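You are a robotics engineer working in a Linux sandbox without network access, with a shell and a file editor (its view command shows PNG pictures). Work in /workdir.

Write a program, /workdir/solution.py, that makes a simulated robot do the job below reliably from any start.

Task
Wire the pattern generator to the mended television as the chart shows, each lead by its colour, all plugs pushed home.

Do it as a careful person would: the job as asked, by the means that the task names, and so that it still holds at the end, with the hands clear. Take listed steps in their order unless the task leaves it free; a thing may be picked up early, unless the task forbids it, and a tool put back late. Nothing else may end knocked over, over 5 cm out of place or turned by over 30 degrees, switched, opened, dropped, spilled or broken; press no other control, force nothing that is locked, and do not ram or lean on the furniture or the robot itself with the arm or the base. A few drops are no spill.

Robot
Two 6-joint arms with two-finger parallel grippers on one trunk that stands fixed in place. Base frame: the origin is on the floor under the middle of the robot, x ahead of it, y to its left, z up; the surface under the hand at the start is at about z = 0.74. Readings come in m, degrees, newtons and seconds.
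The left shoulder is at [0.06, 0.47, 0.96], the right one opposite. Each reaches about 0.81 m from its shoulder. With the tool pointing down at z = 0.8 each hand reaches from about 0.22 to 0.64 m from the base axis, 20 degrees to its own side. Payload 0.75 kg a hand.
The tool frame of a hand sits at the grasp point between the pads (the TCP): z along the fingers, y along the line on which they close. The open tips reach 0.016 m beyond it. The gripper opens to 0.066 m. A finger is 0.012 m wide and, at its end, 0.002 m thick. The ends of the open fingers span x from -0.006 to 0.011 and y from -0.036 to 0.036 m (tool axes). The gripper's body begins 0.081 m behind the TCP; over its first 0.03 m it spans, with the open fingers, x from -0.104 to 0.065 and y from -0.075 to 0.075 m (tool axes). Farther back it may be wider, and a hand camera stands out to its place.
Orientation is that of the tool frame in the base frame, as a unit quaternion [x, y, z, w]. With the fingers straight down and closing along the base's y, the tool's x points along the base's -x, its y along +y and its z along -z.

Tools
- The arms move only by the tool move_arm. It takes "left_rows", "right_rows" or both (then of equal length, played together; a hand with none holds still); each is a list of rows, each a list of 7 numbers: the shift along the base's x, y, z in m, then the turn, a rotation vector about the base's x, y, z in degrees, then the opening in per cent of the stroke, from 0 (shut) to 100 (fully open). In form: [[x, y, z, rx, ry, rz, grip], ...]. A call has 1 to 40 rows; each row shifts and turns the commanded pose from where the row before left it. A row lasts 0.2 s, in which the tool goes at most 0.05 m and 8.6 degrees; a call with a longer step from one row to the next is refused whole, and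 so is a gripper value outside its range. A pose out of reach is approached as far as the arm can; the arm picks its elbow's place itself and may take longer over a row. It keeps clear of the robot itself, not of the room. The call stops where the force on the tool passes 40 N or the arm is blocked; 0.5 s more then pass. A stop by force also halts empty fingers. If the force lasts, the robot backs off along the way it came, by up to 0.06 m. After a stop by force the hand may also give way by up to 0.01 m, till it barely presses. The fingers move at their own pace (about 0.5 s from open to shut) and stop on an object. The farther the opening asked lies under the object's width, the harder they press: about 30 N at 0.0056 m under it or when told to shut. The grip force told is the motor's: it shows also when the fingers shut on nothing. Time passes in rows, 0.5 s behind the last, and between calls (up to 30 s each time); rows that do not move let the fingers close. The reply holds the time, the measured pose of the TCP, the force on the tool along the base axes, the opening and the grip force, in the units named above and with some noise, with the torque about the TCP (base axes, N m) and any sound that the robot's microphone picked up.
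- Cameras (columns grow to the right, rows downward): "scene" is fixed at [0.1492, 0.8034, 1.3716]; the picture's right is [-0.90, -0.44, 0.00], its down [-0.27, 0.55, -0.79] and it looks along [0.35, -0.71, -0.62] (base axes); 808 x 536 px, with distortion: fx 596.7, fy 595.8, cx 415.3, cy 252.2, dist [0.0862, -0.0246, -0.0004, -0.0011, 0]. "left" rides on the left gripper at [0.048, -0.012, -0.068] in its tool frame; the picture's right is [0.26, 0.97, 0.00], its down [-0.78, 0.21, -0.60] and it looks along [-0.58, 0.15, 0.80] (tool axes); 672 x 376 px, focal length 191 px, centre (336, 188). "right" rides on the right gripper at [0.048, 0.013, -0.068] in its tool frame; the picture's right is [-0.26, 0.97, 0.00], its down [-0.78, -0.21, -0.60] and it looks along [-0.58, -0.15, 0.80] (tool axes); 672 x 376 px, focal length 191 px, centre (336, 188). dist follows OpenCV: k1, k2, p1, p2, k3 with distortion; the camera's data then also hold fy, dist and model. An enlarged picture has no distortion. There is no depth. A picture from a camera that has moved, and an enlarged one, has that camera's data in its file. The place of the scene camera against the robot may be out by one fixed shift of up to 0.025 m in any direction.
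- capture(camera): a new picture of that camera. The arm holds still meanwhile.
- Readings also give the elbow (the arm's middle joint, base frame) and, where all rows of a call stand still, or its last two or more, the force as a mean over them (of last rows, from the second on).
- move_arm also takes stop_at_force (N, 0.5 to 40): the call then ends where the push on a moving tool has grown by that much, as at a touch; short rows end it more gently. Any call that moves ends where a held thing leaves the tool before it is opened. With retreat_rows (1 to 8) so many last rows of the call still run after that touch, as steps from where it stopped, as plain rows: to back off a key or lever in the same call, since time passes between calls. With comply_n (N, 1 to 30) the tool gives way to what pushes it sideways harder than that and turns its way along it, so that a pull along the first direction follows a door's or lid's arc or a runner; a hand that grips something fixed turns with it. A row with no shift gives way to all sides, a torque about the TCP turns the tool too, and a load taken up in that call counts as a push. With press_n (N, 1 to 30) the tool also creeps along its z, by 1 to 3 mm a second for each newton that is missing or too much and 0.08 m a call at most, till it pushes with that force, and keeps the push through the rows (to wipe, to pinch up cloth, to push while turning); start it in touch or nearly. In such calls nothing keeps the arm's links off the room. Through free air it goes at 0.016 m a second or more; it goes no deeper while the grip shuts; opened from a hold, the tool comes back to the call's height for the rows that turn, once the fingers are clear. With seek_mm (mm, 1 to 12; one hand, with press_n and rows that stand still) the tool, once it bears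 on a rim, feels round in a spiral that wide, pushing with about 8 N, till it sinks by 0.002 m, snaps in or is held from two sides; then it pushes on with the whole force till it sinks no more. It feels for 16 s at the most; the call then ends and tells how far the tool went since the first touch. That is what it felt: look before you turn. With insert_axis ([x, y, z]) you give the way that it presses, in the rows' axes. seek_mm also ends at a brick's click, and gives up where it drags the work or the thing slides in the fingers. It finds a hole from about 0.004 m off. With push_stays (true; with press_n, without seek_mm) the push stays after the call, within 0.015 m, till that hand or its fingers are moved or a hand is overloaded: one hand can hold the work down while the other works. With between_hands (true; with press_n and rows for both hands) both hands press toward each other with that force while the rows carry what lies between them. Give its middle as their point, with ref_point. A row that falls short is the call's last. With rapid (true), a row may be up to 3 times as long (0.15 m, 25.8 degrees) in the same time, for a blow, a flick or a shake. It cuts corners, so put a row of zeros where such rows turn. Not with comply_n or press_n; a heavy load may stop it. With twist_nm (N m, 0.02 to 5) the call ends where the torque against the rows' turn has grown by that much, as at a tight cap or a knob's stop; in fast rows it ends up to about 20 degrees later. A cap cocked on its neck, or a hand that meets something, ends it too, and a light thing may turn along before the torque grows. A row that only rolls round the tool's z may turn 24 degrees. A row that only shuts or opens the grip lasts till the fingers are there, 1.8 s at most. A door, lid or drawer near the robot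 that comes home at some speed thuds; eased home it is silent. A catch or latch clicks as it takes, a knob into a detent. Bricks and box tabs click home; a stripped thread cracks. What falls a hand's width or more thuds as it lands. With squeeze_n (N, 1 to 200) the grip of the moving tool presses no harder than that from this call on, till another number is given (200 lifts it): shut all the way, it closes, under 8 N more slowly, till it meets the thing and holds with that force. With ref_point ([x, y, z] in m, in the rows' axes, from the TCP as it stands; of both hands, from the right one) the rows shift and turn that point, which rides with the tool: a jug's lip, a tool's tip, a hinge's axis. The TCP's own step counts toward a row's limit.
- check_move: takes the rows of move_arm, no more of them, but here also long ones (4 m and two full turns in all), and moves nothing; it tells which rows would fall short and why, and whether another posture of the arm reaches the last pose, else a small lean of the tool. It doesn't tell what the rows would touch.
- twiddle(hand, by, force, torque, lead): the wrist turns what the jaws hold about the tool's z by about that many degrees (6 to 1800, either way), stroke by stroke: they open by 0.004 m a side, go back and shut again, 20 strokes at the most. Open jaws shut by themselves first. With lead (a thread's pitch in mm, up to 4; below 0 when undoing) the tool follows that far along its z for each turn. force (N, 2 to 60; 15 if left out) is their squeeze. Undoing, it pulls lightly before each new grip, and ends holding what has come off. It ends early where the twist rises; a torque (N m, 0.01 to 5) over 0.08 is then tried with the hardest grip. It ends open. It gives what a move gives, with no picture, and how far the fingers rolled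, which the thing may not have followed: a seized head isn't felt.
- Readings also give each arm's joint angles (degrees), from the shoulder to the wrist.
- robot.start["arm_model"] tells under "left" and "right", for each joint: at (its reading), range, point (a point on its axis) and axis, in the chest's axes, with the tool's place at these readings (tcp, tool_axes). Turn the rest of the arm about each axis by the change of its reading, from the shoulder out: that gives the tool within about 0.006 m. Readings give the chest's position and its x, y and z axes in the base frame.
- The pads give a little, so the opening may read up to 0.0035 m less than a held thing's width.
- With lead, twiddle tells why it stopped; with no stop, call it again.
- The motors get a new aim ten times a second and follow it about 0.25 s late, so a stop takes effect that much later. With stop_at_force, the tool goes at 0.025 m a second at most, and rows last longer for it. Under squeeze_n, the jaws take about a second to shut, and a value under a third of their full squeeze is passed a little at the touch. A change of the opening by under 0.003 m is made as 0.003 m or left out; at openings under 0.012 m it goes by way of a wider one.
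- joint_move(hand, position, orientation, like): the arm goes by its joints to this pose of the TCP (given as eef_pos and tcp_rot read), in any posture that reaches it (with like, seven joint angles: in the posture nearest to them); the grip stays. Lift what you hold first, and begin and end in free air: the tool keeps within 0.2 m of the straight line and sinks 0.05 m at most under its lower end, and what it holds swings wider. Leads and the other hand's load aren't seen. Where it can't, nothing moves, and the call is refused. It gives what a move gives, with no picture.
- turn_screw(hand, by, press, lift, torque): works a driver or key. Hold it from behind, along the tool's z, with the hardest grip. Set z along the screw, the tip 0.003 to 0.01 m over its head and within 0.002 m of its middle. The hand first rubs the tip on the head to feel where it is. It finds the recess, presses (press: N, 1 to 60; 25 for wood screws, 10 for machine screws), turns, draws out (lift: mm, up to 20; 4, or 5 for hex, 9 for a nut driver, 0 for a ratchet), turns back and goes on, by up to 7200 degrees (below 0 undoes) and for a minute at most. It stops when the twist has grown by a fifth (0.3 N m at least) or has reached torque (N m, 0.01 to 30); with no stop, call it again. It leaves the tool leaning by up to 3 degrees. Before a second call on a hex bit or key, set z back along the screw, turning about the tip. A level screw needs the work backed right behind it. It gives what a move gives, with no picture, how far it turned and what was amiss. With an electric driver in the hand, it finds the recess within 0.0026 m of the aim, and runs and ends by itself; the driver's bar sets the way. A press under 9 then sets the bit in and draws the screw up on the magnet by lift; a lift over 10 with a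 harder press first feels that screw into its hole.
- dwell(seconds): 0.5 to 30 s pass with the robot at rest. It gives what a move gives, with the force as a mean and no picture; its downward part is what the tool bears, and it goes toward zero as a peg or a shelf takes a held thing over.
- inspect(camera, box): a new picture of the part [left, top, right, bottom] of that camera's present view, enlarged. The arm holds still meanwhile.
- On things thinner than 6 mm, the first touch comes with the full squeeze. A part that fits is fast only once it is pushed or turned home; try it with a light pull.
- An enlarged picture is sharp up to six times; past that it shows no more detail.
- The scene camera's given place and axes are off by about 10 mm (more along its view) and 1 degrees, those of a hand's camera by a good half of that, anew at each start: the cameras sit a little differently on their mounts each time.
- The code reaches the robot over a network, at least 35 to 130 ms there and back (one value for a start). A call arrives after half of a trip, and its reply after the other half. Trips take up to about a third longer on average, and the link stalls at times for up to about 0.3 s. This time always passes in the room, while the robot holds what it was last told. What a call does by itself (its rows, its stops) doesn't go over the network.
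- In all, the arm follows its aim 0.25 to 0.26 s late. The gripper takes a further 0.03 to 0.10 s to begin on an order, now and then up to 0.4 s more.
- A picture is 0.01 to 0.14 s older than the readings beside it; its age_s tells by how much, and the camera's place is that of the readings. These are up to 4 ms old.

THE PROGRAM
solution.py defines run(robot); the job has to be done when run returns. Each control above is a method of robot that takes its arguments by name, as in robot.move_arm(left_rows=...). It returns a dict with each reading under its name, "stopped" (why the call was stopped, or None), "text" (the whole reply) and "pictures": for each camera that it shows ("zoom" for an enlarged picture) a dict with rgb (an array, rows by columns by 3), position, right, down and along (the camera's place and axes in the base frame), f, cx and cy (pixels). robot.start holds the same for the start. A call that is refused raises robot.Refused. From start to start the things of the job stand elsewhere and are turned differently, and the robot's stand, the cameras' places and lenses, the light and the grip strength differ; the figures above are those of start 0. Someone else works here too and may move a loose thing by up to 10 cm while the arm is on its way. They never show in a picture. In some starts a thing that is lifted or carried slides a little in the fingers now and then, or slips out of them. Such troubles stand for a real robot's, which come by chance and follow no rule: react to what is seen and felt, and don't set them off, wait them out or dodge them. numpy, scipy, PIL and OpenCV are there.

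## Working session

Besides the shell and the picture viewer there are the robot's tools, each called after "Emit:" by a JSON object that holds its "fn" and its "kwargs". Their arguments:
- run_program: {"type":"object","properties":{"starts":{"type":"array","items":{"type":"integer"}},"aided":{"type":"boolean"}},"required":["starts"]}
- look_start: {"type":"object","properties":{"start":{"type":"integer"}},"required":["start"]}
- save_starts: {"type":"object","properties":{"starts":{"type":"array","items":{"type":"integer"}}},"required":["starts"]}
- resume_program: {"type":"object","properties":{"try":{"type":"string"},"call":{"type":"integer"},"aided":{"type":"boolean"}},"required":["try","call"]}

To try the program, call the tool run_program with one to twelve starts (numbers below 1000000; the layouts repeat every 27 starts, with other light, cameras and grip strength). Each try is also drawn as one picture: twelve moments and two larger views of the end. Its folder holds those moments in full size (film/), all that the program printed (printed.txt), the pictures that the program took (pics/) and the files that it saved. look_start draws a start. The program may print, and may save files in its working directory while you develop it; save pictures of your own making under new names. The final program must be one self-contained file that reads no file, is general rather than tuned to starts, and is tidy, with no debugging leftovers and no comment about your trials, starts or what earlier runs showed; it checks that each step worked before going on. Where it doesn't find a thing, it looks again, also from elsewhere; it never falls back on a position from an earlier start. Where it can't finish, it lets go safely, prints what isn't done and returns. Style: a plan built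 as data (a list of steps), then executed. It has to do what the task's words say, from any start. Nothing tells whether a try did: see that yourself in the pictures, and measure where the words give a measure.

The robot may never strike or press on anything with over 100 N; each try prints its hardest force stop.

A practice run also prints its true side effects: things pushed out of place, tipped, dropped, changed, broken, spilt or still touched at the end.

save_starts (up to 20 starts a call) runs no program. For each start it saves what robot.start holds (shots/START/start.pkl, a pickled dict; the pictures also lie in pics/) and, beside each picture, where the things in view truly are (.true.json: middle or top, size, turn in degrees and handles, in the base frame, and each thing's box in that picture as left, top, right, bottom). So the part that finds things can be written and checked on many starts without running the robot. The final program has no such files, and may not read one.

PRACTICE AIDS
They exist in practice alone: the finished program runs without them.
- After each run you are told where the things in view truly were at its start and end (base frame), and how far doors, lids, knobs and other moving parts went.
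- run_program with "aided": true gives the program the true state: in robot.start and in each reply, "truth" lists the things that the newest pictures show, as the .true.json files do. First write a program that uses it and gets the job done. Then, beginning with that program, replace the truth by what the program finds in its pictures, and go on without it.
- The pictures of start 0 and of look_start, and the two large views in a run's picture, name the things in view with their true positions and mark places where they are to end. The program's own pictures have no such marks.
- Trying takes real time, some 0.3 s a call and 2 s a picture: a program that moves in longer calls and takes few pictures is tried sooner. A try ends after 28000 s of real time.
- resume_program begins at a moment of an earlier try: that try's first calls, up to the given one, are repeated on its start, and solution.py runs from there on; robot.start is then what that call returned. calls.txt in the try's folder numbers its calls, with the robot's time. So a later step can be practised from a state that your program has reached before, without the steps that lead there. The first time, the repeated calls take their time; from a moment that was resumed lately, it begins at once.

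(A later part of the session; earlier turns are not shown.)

```bash
cd /workdir; ls dev runs; cat dev/head.py dev/v_core.py dev/v_panel.py dev/v_hand.py
```

```text
dev:
e1.py
e2.py
e3.py
e4.py
e5.py
fit_fing.py
fit_fing2.py
fit_fing3.py
fit_kin0.py
fit_kin1.py
fit_pan0.py
fit_pan1.py
fit_pan2.py
fit_plug.py
fric.py
fric2.py
head.py
kin.py
ld.py
lib0.py
mont.py
util.py
v_core.py
v_hand.py
v_panel.py

runs:
003_start0
004_start0
005_start0
005_start9
006_start0
006_start20
006_start5
007_start9
import numpy as np, cv2
from scipy.spatial.transform import Rotation
# ---------------------------------------------------------------- geometry

def rot(axis, degrees):
    return Rotation.from_euler(axis, degrees, degrees=True).as_matrix()


def turn(rotvec):
    return Rotation.from_rotvec(rotvec).as_matrix()


def rotvec(matrix):
    return Rotation.from_matrix(matrix).as_rotvec()


def unit(v):
    return v / np.maximum(np.linalg.norm(v, axis=-1, keepdims=True), 1e-12)


def frame(axes=None, origin=(0, 0, 0)):
    T = np.eye(4)
    T[:3, :3] = np.eye(3) if axes is None else axes
    T[:3, 3] = origin
    return T


def inv(T):
    return frame(T[:3, :3].T, -T[:3, :3].T @ T[:3, 3])


def apply(T, points):
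    return np.asarray(points, float) @ T[:3, :3].T + T[:3, 3]


def nudge(T, change):
    """T shifted (m) and turned (rad) in its own axes."""
    return T @ frame(turn(change[3:]), change[:3])


def change_of(T0, T):
    D = inv(T0) @ T
    return np.r_[D[:3, 3], rotvec(D[:3, :3])]


# ---------------------------------------------------------------- pictures

class View:
    """One picture. Points are given in the camera's axes: right, down, along."""

    def __init__(self, picture):
        self.rgb = np.ascontiguousarray(picture["rgb"][..., :3])
        self.f = float(picture["f"])
        self.centre = np.array([picture["cx"], picture["cy"]], float) - 0.5
        self.size = np.array(self.rgb.shape[1::-1])
        self.image = self.rgb.astype(np.float32)
        self.tone = np.sqrt(self.image + 4)
        self._slopes = {}

    def project(self, points):
        return self.centre + self.f * points[..., :2] / np.maximum(points[..., 2:], 1e-3)

    def rays(self, pixels):
        flat = (np.asarray(pixels, float) - self.centre) / self.f
        return np.concatenate([flat, np.ones(flat.shape[:-1] + (1,))], -1)

    def inside(self, pixels, margin=2):
        return np.all((pixels >= margin) & (pixels < self.size - 1 - margin), -1)

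    @staticmethod
    def sample(image, pixels):
        flat = np.asarray(pixels, np.float32).reshape(-1, 2)
        padded = np.zeros((-(-max(len(flat), 1) // 512) * 512, 2), np.float32)
        padded[:len(flat)] = flat
        got = cv2.remap(image, padded.reshape(-1, 512, 2), None, cv2.INTER_LINEAR,
                        borderMode=cv2.BORDER_REPLICATE)
        return got.reshape((-1,) + image.shape[2:])[:len(flat)].reshape(
            pixels.shape[:-1] + image.shape[2:])

    def edge_strength(self, pixels, normals, blur, half=0.25):
        """0 to 1: how clearly an edge with these normals runs through these pixels."""
        if blur not in self._slopes:
            smooth = cv2.GaussianBlur(self.tone, (0, 0), blur)
            gx = cv2.Sobel(smooth, -1, 1, 0) * (blur / 8)
            gy = cv2.Sobel(smooth, -1, 0, 1) * (blur / 8)
            self._slopes[blur] = np.dstack([(gx * gx - gy * gy).sum(2), 2 * (gx * gy).sum(2),
                                            (gx * gx + gy * gy).sum(2)])
        g = self.sample(self._slopes[blur], pixels)
        nx, ny = normals[..., 0], normals[..., 1]
        across = np.maximum(g[..., 0] * (nx * nx - ny * ny) + g[..., 1] * 2 * nx * ny, 0)
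        size = np.sqrt(g[..., 2])
        return (across / (g[..., 2] + 1e-6)) ** 2 * size / (size + half) * self.inside(pixels)

    def find_edges(self, pixels, normals, reach):
        """Offset along each normal to the clearest edge near by, and that edge's strength."""
        steps = np.arange(-int(reach) - 2, int(reach) + 3, 0.5)
        line = pixels[:, None] + normals[:, None] * steps[:, None]
        side = normals[:, None, ::-1] * [1, -1]
        profile = sum(self.sample(self.image, line + side * k) for k in (-1, 0, 1)) / 3
        slope = np.linalg.norm(profile[:, 4:] - profile[:, :-4], axis=-1)
        level = np.sqrt((profile[:, 4:] + profile[:, :-4]).mean(-1) / 2 + 10)
        steps = steps[2:-2]
        peak = (slope[:, 1:-1] >= slope[:, :-2]) & (slope[:, 1:-1] > slope[:, 2:])
        strength = slope / level
        liking = strength / (strength + 2) * np.exp(-0.5 * (steps / (0.7 * reach)) ** 2)
        best = (liking[:, 1:-1] * peak).argmax(1) + 1
        rows = np.arange(len(pixels))
        a, b, c = (slope[rows, best + k] for k in (-1, 0, 1))
        fine = np.clip(0.5 * (a - c) / np.minimum(a - 2 * b + c, -1e-6), -1, 1)
        return steps[best] + 0.5 * fine, strength[rows, best] * peak[rows, best - 1]


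def outline_in(view, points, tangents):
    """Pixels and picture normals of an outline given by points and tangents."""
    pixels = view.project(points)
    along = unit(view.project(points + 1e-4 * tangents) - pixels)
    return pixels, along[..., ::-1] * [1, -1]


def fit_outline(views, outline, start, prior, reaches, visible=None):
    """Fit the parameters of outline(x) -> (points, tangents) to the edges in the views.

    prior(x) gives residuals in standard deviations. Returns the parameters and, for each
    view and outline point, 1 where an edge was met, 0 where not and nan where it is hidden.
    """
    x = np.array(start, float)
    for reach in reaches:
        points, tangents = outline(x)
        free = points[:, 2] > 0.01
        if visible is not None:
            free &= visible(points)
        found = []
        for view in views:
            pixels, normals = outline_in(view, points, tangents)
            offset, strength = view.find_edges(pixels, normals, reach)
            seen = free & view.inside(pixels)
            weight = seen * (strength > 0.45) * strength / (strength + 1)
            found.append((pixels + normals * offset[:, None], normals, weight, seen))

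        def misses(x):
            points = outline(x)[0]
            return np.concatenate([((view.project(points) - target) * normals).sum(1)
                                   for view, (target, normals, _, _) in zip(views, found)])

        weights = np.concatenate([f[2] for f in found])
        scale = max(0.5, reach / 4)
        steps = 1e-5 * np.eye(len(x))
        miss, pull = misses(x), prior(x)
        J = np.stack([(misses(x + s) - miss) / 1e-5 for s in steps], 1)
        P = np.stack([(prior(x + s) - pull) / 1e-5 for s in steps], 1)
        move = np.zeros(len(x))
        for _ in range(8):
            w = weights / (1 + ((miss + J @ move) / scale) ** 2) / (2 * scale) ** 2
            move = -np.linalg.solve((J.T * w) @ J + P.T @ P, (J.T * w) @ miss + P.T @ pull)
        x = x + move
    met = (np.abs(misses(x)) < 1.2) & (weights > 0)
    seen = np.concatenate([f[3] for f in found])
    return x, np.where(seen, met, np.nan).reshape(len(views), -1)


def share(met):
    """Share of the visible outline points that met an edge."""
    return np.nansum(met) / max(np.isfinite(met).sum(), 1)


def segment(a, b, count):
    a, b = np.array(a, float), np.array(b, float)
    share_along = (np.arange(count)[:, None] + 0.5) / count
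    return a + (b - a) * share_along, np.tile(unit(b - a), (count, 1))


def joined(parts):
    return tuple(np.concatenate(column) for column in zip(*parts))
# ---------------------------------------------------------------- socket panels

PAINT = {"yellow": (200, 170, 30), "white": (205, 205, 205), "red": (180, 45, 40),
         "black": (35, 35, 38), "grey": (110, 110, 122)}
DISC, SOCKET_HEIGHT = 9.68, 55


class Panel:
    """The face of a device. Its axes: x into the face, y to the left, z up; sizes in mm."""

    def __init__(self, size, rim, ground, ink, sockets, patches, words, bulk):
        self.width, self.top = size
        self.sockets, self.patches, self.bulk = sockets, patches, bulk
        half, (depth, low, high) = self.width / 2, rim
        parts = [self._line((half, low), (half, high), 14, depth),
                 self._line((-half, low), (-half, high), 14, depth),
                 self._line((half, low), (-half, low), 20, depth),
                 self._line((half, high), (-half, high), 30, depth)]
        for y, _ in sockets.values():
            angle = np.linspace(0, 2 * np.pi, 28, endpoint=False)
            spoke = np.stack([0 * angle, np.cos(angle), np.sin(angle)], 1)
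            parts.append((([0, y, SOCKET_HEIGHT] + DISC * spoke) / 1000, np.cross(spoke, [1, 0, 0])))
        for y0, y1, z0, z1, _ in patches:
            count = int((y0 - y1) / 3)
            parts += [self._line((y0, z0), (y1, z0), count), self._line((y0, z1), (y1, z1), count),
                      self._line((y0, z0), (y0, z1), 5), self._line((y1, z0), (y1, z1), 5)]
        self.outline = joined(parts)
        self.template = self._draw(ground, ink, words)

    @staticmethod
    def _line(a, b, count, depth=0):
        return segment(np.r_[depth, a] / 1000, np.r_[depth, b] / 1000, count)

    def _draw(self, ground, ink, words):
        """The face as seen from the front, one pixel to the millimetre."""
        def at(y, z):
            return round(4 * (self.width / 2 - y)), round(4 * (self.top - z))

        face = np.full((4 * self.top, 4 * self.width, 3), ground, np.uint8)
        for y0, y1, z0, z1, paint in self.patches:
            cv2.rectangle(face, at(y0, z0), at(y1, z1), paint, -1)
        for y0, y1, z0, z1 in words:
            cv2.rectangle(face, at(y0, z0), at(y1, z1), (ground + ink) // 2 * np.ones(3), -1)
        for y, colour in self.sockets.values():
            cv2.circle(face, at(y, SOCKET_HEIGHT), round(4 * DISC), PAINT[colour], -1)
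            cv2.circle(face, at(y, SOCKET_HEIGHT), 10, (25, 25, 25), -1)
        return cv2.resize(face, (self.width, self.top), interpolation=cv2.INTER_AREA)

    def socket(self, name):
        """Frame of a socket's mouth in the panel's axes."""
        return frame(origin=np.array([0, self.sockets[name][0], SOCKET_HEIGHT]) / 1000)

    @staticmethod
    def _detail(image):
        image = image.astype(np.float32)
        tone = np.sqrt(cv2.GaussianBlur(image, (0, 0), 0.8) + 4)
        tone -= 0.6 * tone.mean(2, keepdims=True)
        return tone - cv2.GaussianBlur(tone, (0, 0), 7)

    def search(self, view, guess, margin, scales, turns, visible):
        """Likely poses of the face in the camera's axes, by matching its look, best first."""
        small = cv2.resize(self.template, None, fx=0.5, fy=0.5, interpolation=cv2.INTER_AREA)
        template = self._detail(small)[1:-1, 1:-1]
        y, z = np.meshgrid(self.width / 2 + margin[0] - 1 - np.arange(0, self.width + 2 * margin[0], 2),
                           self.top + margin[1] - 1 - np.arange(0, self.top + 2 * margin[1], 2))
        grid = np.stack([0 * y, y, z], -1) / 1000
        middle = frame(origin=(0, 0, SOCKET_HEIGHT / 1000))
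        blur = max(0.3, 0.0007 * view.f / np.linalg.norm(guess[:3, 3]))
        smooth = cv2.GaussianBlur(view.image, (0, 0), blur)
        matches = []
        for angles in turns:
            for scale in scales:
                pose = guess @ middle @ frame(rot("xyz", angles))
                pose[:3, 3] *= scale
                pose = pose @ inv(middle)
                points = apply(pose, grid)
                pixels = view.project(points)
                seen = (view.inside(pixels) & visible(points)).astype(np.float32)
                detail = self._detail(view.sample(smooth, pixels))
                detail *= cv2.erode(seen, np.ones((3, 3)))[..., None]
                fit = cv2.matchTemplate(detail, template, cv2.TM_CCORR)
                power = cv2.boxFilter((detail ** 2).sum(2), -1, template.shape[1::-1], anchor=(0, 0),
                                      normalize=False)[:fit.shape[0], :fit.shape[1]]
                whole = (template ** 2).sum()
                _, score, _, (col, row) = cv2.minMaxLoc(fit / np.sqrt((power + 0.05 * whole) * whole))
                shift = np.array([0, margin[0] - 2 * (col - 1), margin[1] - 2 * (row - 1)]) / 1000
                matches.append((score, pose @ frame(origin=shift)))
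        return sorted(matches, key=lambda m: -m[0])

    def refine(self, view, guess, visible, slack=0.05):
        """Pose of the face fitted to its edges, and the share of them that were met."""
        middle = frame(origin=(0, 0, SOCKET_HEIGHT / 1000))

        def pose(x):
            return nudge(guess @ middle, x) @ inv(middle)

        def outline(x):
            T = pose(x)
            return apply(T, self.outline[0]), self.outline[1] @ T[:3, :3].T

        per_mm = 0.001 * view.f / np.linalg.norm((guess @ middle)[:3, 3])
        reaches = np.maximum(np.array([3, 2.5, 2, 1.5, 1, 0.6, 0.5]) * per_mm, 2)
        spread = np.array([0.01, 0.01, 0.01, slack, slack, slack])
        x, met = fit_outline([view], outline, np.zeros(6), lambda x: x / spread, reaches, visible)
        return pose(x), np.nansum(met) / max(np.isfinite(met).sum(), 0.6 * met.size)


BARS = ((190, 175, 40), (40, 170, 175), (50, 150, 55), (165, 60, 165), (170, 50, 50), (50, 55, 170))
PANELS = {
    "generator": Panel(
        size=(220, 95), rim=(0.0, 0.0, 95.1), ground=175, ink=35,
        sockets={"VIDEO": (75, "yellow"), "LEFT": (40, "white"), "RIGHT": (5, "red"),
                 "RF OUT": (-40, "black"), "SYNC": (-80, "grey")},
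        patches=[(89.4 - 7.56 * k, 81.84 - 7.56 * k, 9.55, 26.55, paint)
                 for k, paint in enumerate(BARS)],
        words=[(89, 60, 70, 77), (51, 27, 70, 77), (19, -10, 70, 77), (-26, -55, 70, 76),
               (-67, -93, 70, 77), (28, -95, 14, 22)],
        bulk=[((0, -110, 0), (152, 110, 96))]),
    "television": Panel(
        size=(218, 89), rim=(0.4, 1.3, 88.8), ground=45, ink=205,
        sockets={"AERIAL": (85, "black"), "VIDEO": (40, "yellow"), "LEFT": (5, "white"),
                 "RIGHT": (-30, "red"), "PHONES": (-80, "grey")},
        patches=[(0.15, -96.8, 6.2, 32.85, (175, 175, 175))],
        words=[(100, 71, 69, 75), (55, 26, 69, 76), (17, -7, 69, 76), (-15, -44, 69, 76),
               (-64, -95, 69, 75), (92, 45, 16, 24)],
        bulk=[((0, -109, 0), (90, 109, 88)), ((35, -90, 0), (272, 90, 185)),
              ((90, -132, 0), (272, 132, 244))]),
}
# ---------------------------------------------------------------- the hand's own shape

STROKE = 0.066
TIP_Z, TIP_HALF, TIP_THICK = 0.016, 0.00492, 0.00195
FRONT_SLOPE, REAR_SLOPE, OUTER_SLOPE, INNER_SLOPE = 0.203, 0.36, 0.436, 0.10


def nominal_mount(side):
    """The hand camera's frame in the fingers' axes as the data sheet has it."""
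    s = 1 if side == "left" else -1
    along = unit(np.array([-0.5767, 0.1533 * s, 0.8024]))
    right = np.array([0.2567 * s, 0.9665, 0])
    right = unit(right - along * (right @ along))
    return frame(np.stack([right, np.cross(along, right), along], 1), (0.0475, -0.0125 * s, -0.0675))


def finger_outline(width):
    """Outline of the open fingers as the hand camera sees it, in the fingers' axes."""
    parts = []
    for s in (-1, 1):
        tip = np.array([0, s * width / 2, TIP_Z])
        rear, front = tip - [TIP_HALF, 0, 0], tip + [TIP_HALF, s * TIP_THICK, 0]
        parts += [segment(tip + [0.9 * TIP_HALF, 0, 0], tip - [0.9 * TIP_HALF, 0, 0], 16),
                  segment(rear, rear + 0.05 * np.array([-REAR_SLOPE, s * INNER_SLOPE, -1]), 30),
                  segment(front, front + 0.035 * np.array([FRONT_SLOPE, s * OUTER_SLOPE, -1]), 30)]
    return joined(parts)


def fit_mount(side, views, width):
    """Where the camera truly sits against its fingers, and the share of edges met."""
    nominal = nominal_mount(side)
    points, tangents = finger_outline(width)

    def mount(x):
        return frame(origin=x[:3]) @ nominal @ frame(turn(x[3:]))

    def outline(x):
        T = inv(mount(x))
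        return apply(T, points), tangents @ T[:3, :3].T

    steps = np.arange(-0.024, 0.0241, 0.0012)
    shifts = np.stack(np.meshgrid(steps, steps, steps), -1).reshape(-1, 3)
    P, t = outline(np.zeros(6))
    moved = P[::4] - (shifts @ nominal[:3, :3])[:, None]
    score = views[0].edge_strength(*outline_in(views[0], moved, t[::4]), blur=1.5).mean(1)
    spread = np.array([0.007, 0.007, 0.007, 0.005, 0.005, 0.005])
    fits = []
    for k in np.argsort(-score)[:4]:
        x, _ = fit_outline(views[:1], outline, np.r_[shifts[k], 0, 0, 0], lambda x: x / spread, (4, 3, 2))
        x, met = fit_outline(views, outline, x, lambda x: x / spread, (4, 3, 2, 2))
        fits.append((mount(x), share(met)))
    return max(fits, key=lambda f: f[1])


def past_fingers(mount, width, margin=0.0008):
    """A test for points in the camera's axes: true where no finger stands before them."""
    solids = []
    for s in (-1, 1):
        for low, high, front, rear, outer in (
                (-0.036, TIP_Z, (TIP_HALF, FRONT_SLOPE), (TIP_HALF, REAR_SLOPE), (TIP_THICK, OUTER_SLOPE)),
                (-0.09, -0.034, (0.0205, 0), (0.028, 0), (0.0245, 0))):
            normals = np.array([[0, 0, 1], [0, 0, -1], [1, 0, front[1]], [-1, 0, rear[1]],
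                                [0, s, outer[1]], [0, -s, -INNER_SLOPE]])
            limits = np.array([high, -low, front[0] + front[1] * TIP_Z, rear[0] + rear[1] * TIP_Z,
                               width / 2 + outer[0] + outer[1] * TIP_Z,
                               -width / 2 - INNER_SLOPE * TIP_Z]) + margin
            solids.append((normals @ mount[:3, :3], limits - normals @ mount[:3, 3]))

    def visible(points):
        clear = points[..., 2] > 0.01
        for normals, room in solids:
            rate = (points @ normals.T).astype(np.float32)
            reach = room.astype(np.float32) / np.where(np.abs(rate) < 1e-9, 1e-9, rate)
            enter = np.where(rate < 0, reach, 0).max(-1)
            leave = np.where(rate >= 0, reach, 1).min(-1)
            clear &= enter >= np.minimum(leave, 1)
        return clear

    return visible
```

```bash
cd /workdir; cat dev/lib0.py dev/e5.py dev/kin.py dev/util.py dev/ld.py; cat dev/fit_kin1.py
```

```text
import numpy as np, pickle, json
from scipy.spatial.transform import Rotation as Rot
def Rz(a): return Rot.from_euler('z',a,degrees=True).as_matrix()
def Ry(a): return Rot.from_euler('y',a,degrees=True).as_matrix()
def Rx(a): return Rot.from_euler('x',a,degrees=True).as_matrix()
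DOWN=np.diag([-1.,1,-1])
def tool(yaw,tilt,roll=0): return Rz(yaw)@Rx(roll)@Ry(-tilt)@DOWN
class B:
    def __init__(s,robot):
        s.r=robot; s.last=robot.start; s.log=[]; s.n=0; s.v=False
        s.cmd={h:s.pose(h) for h in('left','right')}
        s.grip={h:100 for h in('left','right')}
    def pose(s,h): return np.array(s.last[h+'_eef_pos']),Rot.from_quat(s.last[h+'_tcp_rot']).as_matrix()
    def call(s,name,tag='',**k):
        r=getattr(s.r,name)(**k); s.n+=1
        if 'left_eef_pos' in r: s.last=r
        s.log.append((name,tag,k,r))
        return r
    def rows(s,h,p,R,g,n):
        p0,R0=s.cmd[h]
        dp=(p-p0)/n; dr=np.degrees(Rot.from_matrix(R@R0.T).as_rotvec())/n
        return [[*map(float,dp),*map(float,dr),float(g)]]*n
    def go(s,tag='',step=.03,still=1,opts={},**t):
        n=1
        for h,(p,R,g) in t.items():
            p0,R0=s.cmd[h]
            n=max(n,int(np.ceil(np.linalg.norm(p-p0)/step)),int(np.ceil(np.degrees(Rot.from_matrix(R@R0.T).magnitude())/7)))
        k={}
        for h,(p,R,g) in t.items():
            k[h+'_rows']=s.rows(h,np.array(p),R,g,n)+[[0,0,0,0,0,0,float(g)]]*still; s.cmd[h]=(np.array(p,float),R); s.grip[h]=g
        r=s.call('move_arm',tag,**k,**opts)
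        for h in t: s.show(h,tag)
        if r['stopped']: s.cmd={h:s.pose(h) for h in('left','right')}
        return r
    def show(s,h,tag=''):
        p,R=s.pose(h); pc,Rc=s.cmd[h]; r=s.last
        if s.v: print(s.n,tag,h,'t',r['t'],'p',p,'err mm',np.round((p-pc)*1e3,1),'rot',np.round(np.degrees(Rot.from_matrix(R@Rc.T).as_rotvec()),1),'F',r[h+'_ft_force'],'w',r[h+'_grip_width'],r[h+'_finger_force'],r['stopped'])
    def save(s): pickle.dump(s.log,open('log.pkl','wb'))
def thing(r,name):
    return [t for t in r['truth'] if t['name']==name]
def flip(yaw,tilt,roll=0): return tool(yaw,tilt,roll)@Rz(180)
def proj(c,P):
    d=np.asarray(P)-c['position']; z=d@c['along']
    return np.stack([c['cx']+c['f']*(d@c['right'])/z,c['cy']+c['f']*(d@c['down'])/z],-1)

def truth(robot):
    T={}
    for t in robot.start['truth']: T.setdefault(t['name'],[]).append(t)
    return T
def run(robot):
    b=B(robot)
    try:
        L=np.array([.40,.2,.86]);Rr=np.array([.40,-.3,.86])
        b.go('t',left=(L,flip(90,10),100),right=(Rr,flip(-90,10),100))
        b.go('t',left=(L,flip(0,30),20),right=(Rr,flip(0,30),20))
        b.call('dwell','d',seconds=1);b.call('dwell','d',seconds=3)
        for ax in range(6):
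            for sg,n in((1,6),(-1,10),(1,4)):
                for i in range(n):
                    d=np.zeros(6);d[ax]=sg*(.002 if ax<3 else .5)
                    b.call('move_arm','s',left_rows=[[*d,20]],right_rows=[[*d,20]])
        b.call('dwell','d',seconds=1)
    finally: b.save()
import numpy as np,pickle
from scipy.spatial.transform import Rotation as Rot
from lib0 import *
class Arm:
    def __init__(s,m,chest=(0,0,.96)):
        s.at=np.array(m['at']);s.pt=np.array(m['point'])+chest;s.ax=np.array(m['axis']);s.tcp=np.array(m['tcp'])+chest
        s.R0=np.array(m['tool_axes']).T; s.R0=Rot.from_matrix(s.R0).as_matrix(); s.rng=np.array(m['range']); s.J=[0,1,3,4,5,6]
    def fk(s,q):
        R=np.eye(3);t=np.zeros(3);A=[];P=[]
        for j in s.J:
            a=R@s.ax[j];p=R@s.pt[j]+t;A.append(a);P.append(p)
            Q=Rot.from_rotvec(a/np.linalg.norm(a)*np.radians(q[j]-s.at[j])).as_matrix()
            R=Q@R;t=Q@(t-p)+p
        p=R@s.tcp+t
        Jm=np.array([np.r_[np.cross(a,p-c),a] for a,c in zip(A,P)]).T
        return p,R@s.R0,Jm,P
    def ik(s,p,R,q):
        q=np.array(q,float)
        for i in range(100):
            pp,RR,Jm,_=s.fk(q)
            e=np.r_[p-pp,Rot.from_matrix(R@RR.T).as_rotvec()*.3]
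            if np.linalg.norm(e)<1e-4: return q,True
            Jm[3:]*=.3
            d=np.degrees(Jm.T@np.linalg.solve(Jm@Jm.T+1e-4*np.eye(6),e)); d*=min(1,10/np.abs(d).max())
            q[s.J]+=d; q=np.clip(q,s.rng[:,0],s.rng[:,1])
        return q,False
import numpy as np,pickle,cv2,json
np.set_printoptions(precision=4,suppress=True,linewidth=200)
def start(s): return pickle.load(open(f'/workdir/shots/{s}/start.pkl','rb'))
def proj(c,P):
    d=np.asarray(P,float)-c['position']; z=d@c['along']
    x=(d@c['right'])/z;y=(d@c['down'])/z
    if 'dist' in c:
        k1,k2,p1,p2,k3=c['dist'];r=x*x+y*y;g=1+k1*r+k2*r*r
        x,y=x*g+2*p1*x*y+p2*(r+2*x*x),y*g+p1*(r+2*y*y)+2*p2*x*y
    return np.stack([c['cx']+c['f']*x,c['cy']+c.get('fy',c['f'])*y],-1)
def save(fn,rgb): cv2.imwrite(fn,np.ascontiguousarray(rgb[...,::-1]))
def grid(ims,cols):
    h=max(i.shape[0] for i in ims);w=max(i.shape[1] for i in ims)
    W=np.zeros((h*((len(ims)+cols-1)//cols),w*cols,3),np.uint8)
    for k,i in enumerate(ims): W[(k//cols)*h:(k//cols)*h+i.shape[0],(k%cols)*w:(k%cols)*w+i.shape[1]]=i
    return W
def ray(c,uv):
    uv=np.asarray(uv,float)
    x=(uv[...,0]-c['cx'])/c['f'];y=(uv[...,1]-c['cy'])/c.get('fy',c['f'])
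    if 'dist' in c:
        q=cv2.undistortPoints(np.stack([x,y],-1).reshape(-1,1,2),np.eye(3),np.array(c['dist'])).reshape(uv.shape);x=q[...,0];y=q[...,1]
    return x[...,None]*c['right']+y[...,None]*c['down']+c['along']
def onz(c,uv,z):
    d=ray(c,uv); return c['position']+d*((z-c['position'][2])/d[...,2])[...,None]
def log(run,st=None):
    import glob
    return pickle.load(open(glob.glob(f'/workdir/runs/{run:03d}_start{"*" if st is None else st}')[0]+'/log.pkl','rb'))
def pics(L,tag,name='inspect',cam=None):
    return [(k['camera'],list(r['pictures'].values())[0],r) for n,t,k,r in L if n==name and t==tag and (cam is None or k['camera']==cam)]
def gam(im,g=.6): return np.clip((im/255.)**g*255,0,255).astype(np.uint8)
from util import *
import os
def load(*names):
    g={}
    for n in ('head',)+names:
        exec(compile(open(f'/workdir/dev/{n}.py').read(),n+'.py','exec'),g)
    return g
from ld import *
globals().update(load('v_core','v_panel','v_hand'))
from kin import Arm
from scipy.optimize import least_squares
out=pickle.load(open('/tmp/kin.pkl','rb'))
for (s,h),(M,P,D) in out.items():
    a=Arm(start(s)['arm_model'][h])
    def fk(q): p,R,_,_=a.fk(q);return frame(R,p)
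    def errs(x):
        E=[]
        for Tool,q,X,rd in D:
            Tool=frame(Rotation.from_quat(rd[h+'_tcp_rot']).as_matrix(),rd[h+'_eef_pos'])
            q2=q.copy();q2[a.J]+=x[:6]
            Tt=fk(q2)@inv(fk(q))@Tool@frame(turn(np.radians(x[9:12])),x[12:15]/1e3)
            Pp=P@frame(rot('z',x[8]),[x[6]/1e3,x[7]/1e3,0])
            Tm=Pp@inv(X)@inv(M)
            E.append(np.r_[(Tm-Tt)[:3,3]*1e3,np.degrees(rotvec(Tm[:3,:3]@Tt[:3,:3].T))])
        return np.array(E)
    r=least_squares(lambda x:np.r_[(errs(x)/[1.5,1.5,1.5,.4,.4,.4]).ravel(),x/[3,3,3,3,3,3,1,1,.3,.5,.5,.5,3,1,2]],np.zeros(15),loss='soft_l1')
    E=errs(r.x);print(s,h,len(D),r.x.round(1),'rms',E.std(0).round(1), 'fk vs read',np.abs([(fk(q)-T)[:3,3] for T,q,_,_ in D]).max().round(4))
    if s==0: print(E.round(1))
```

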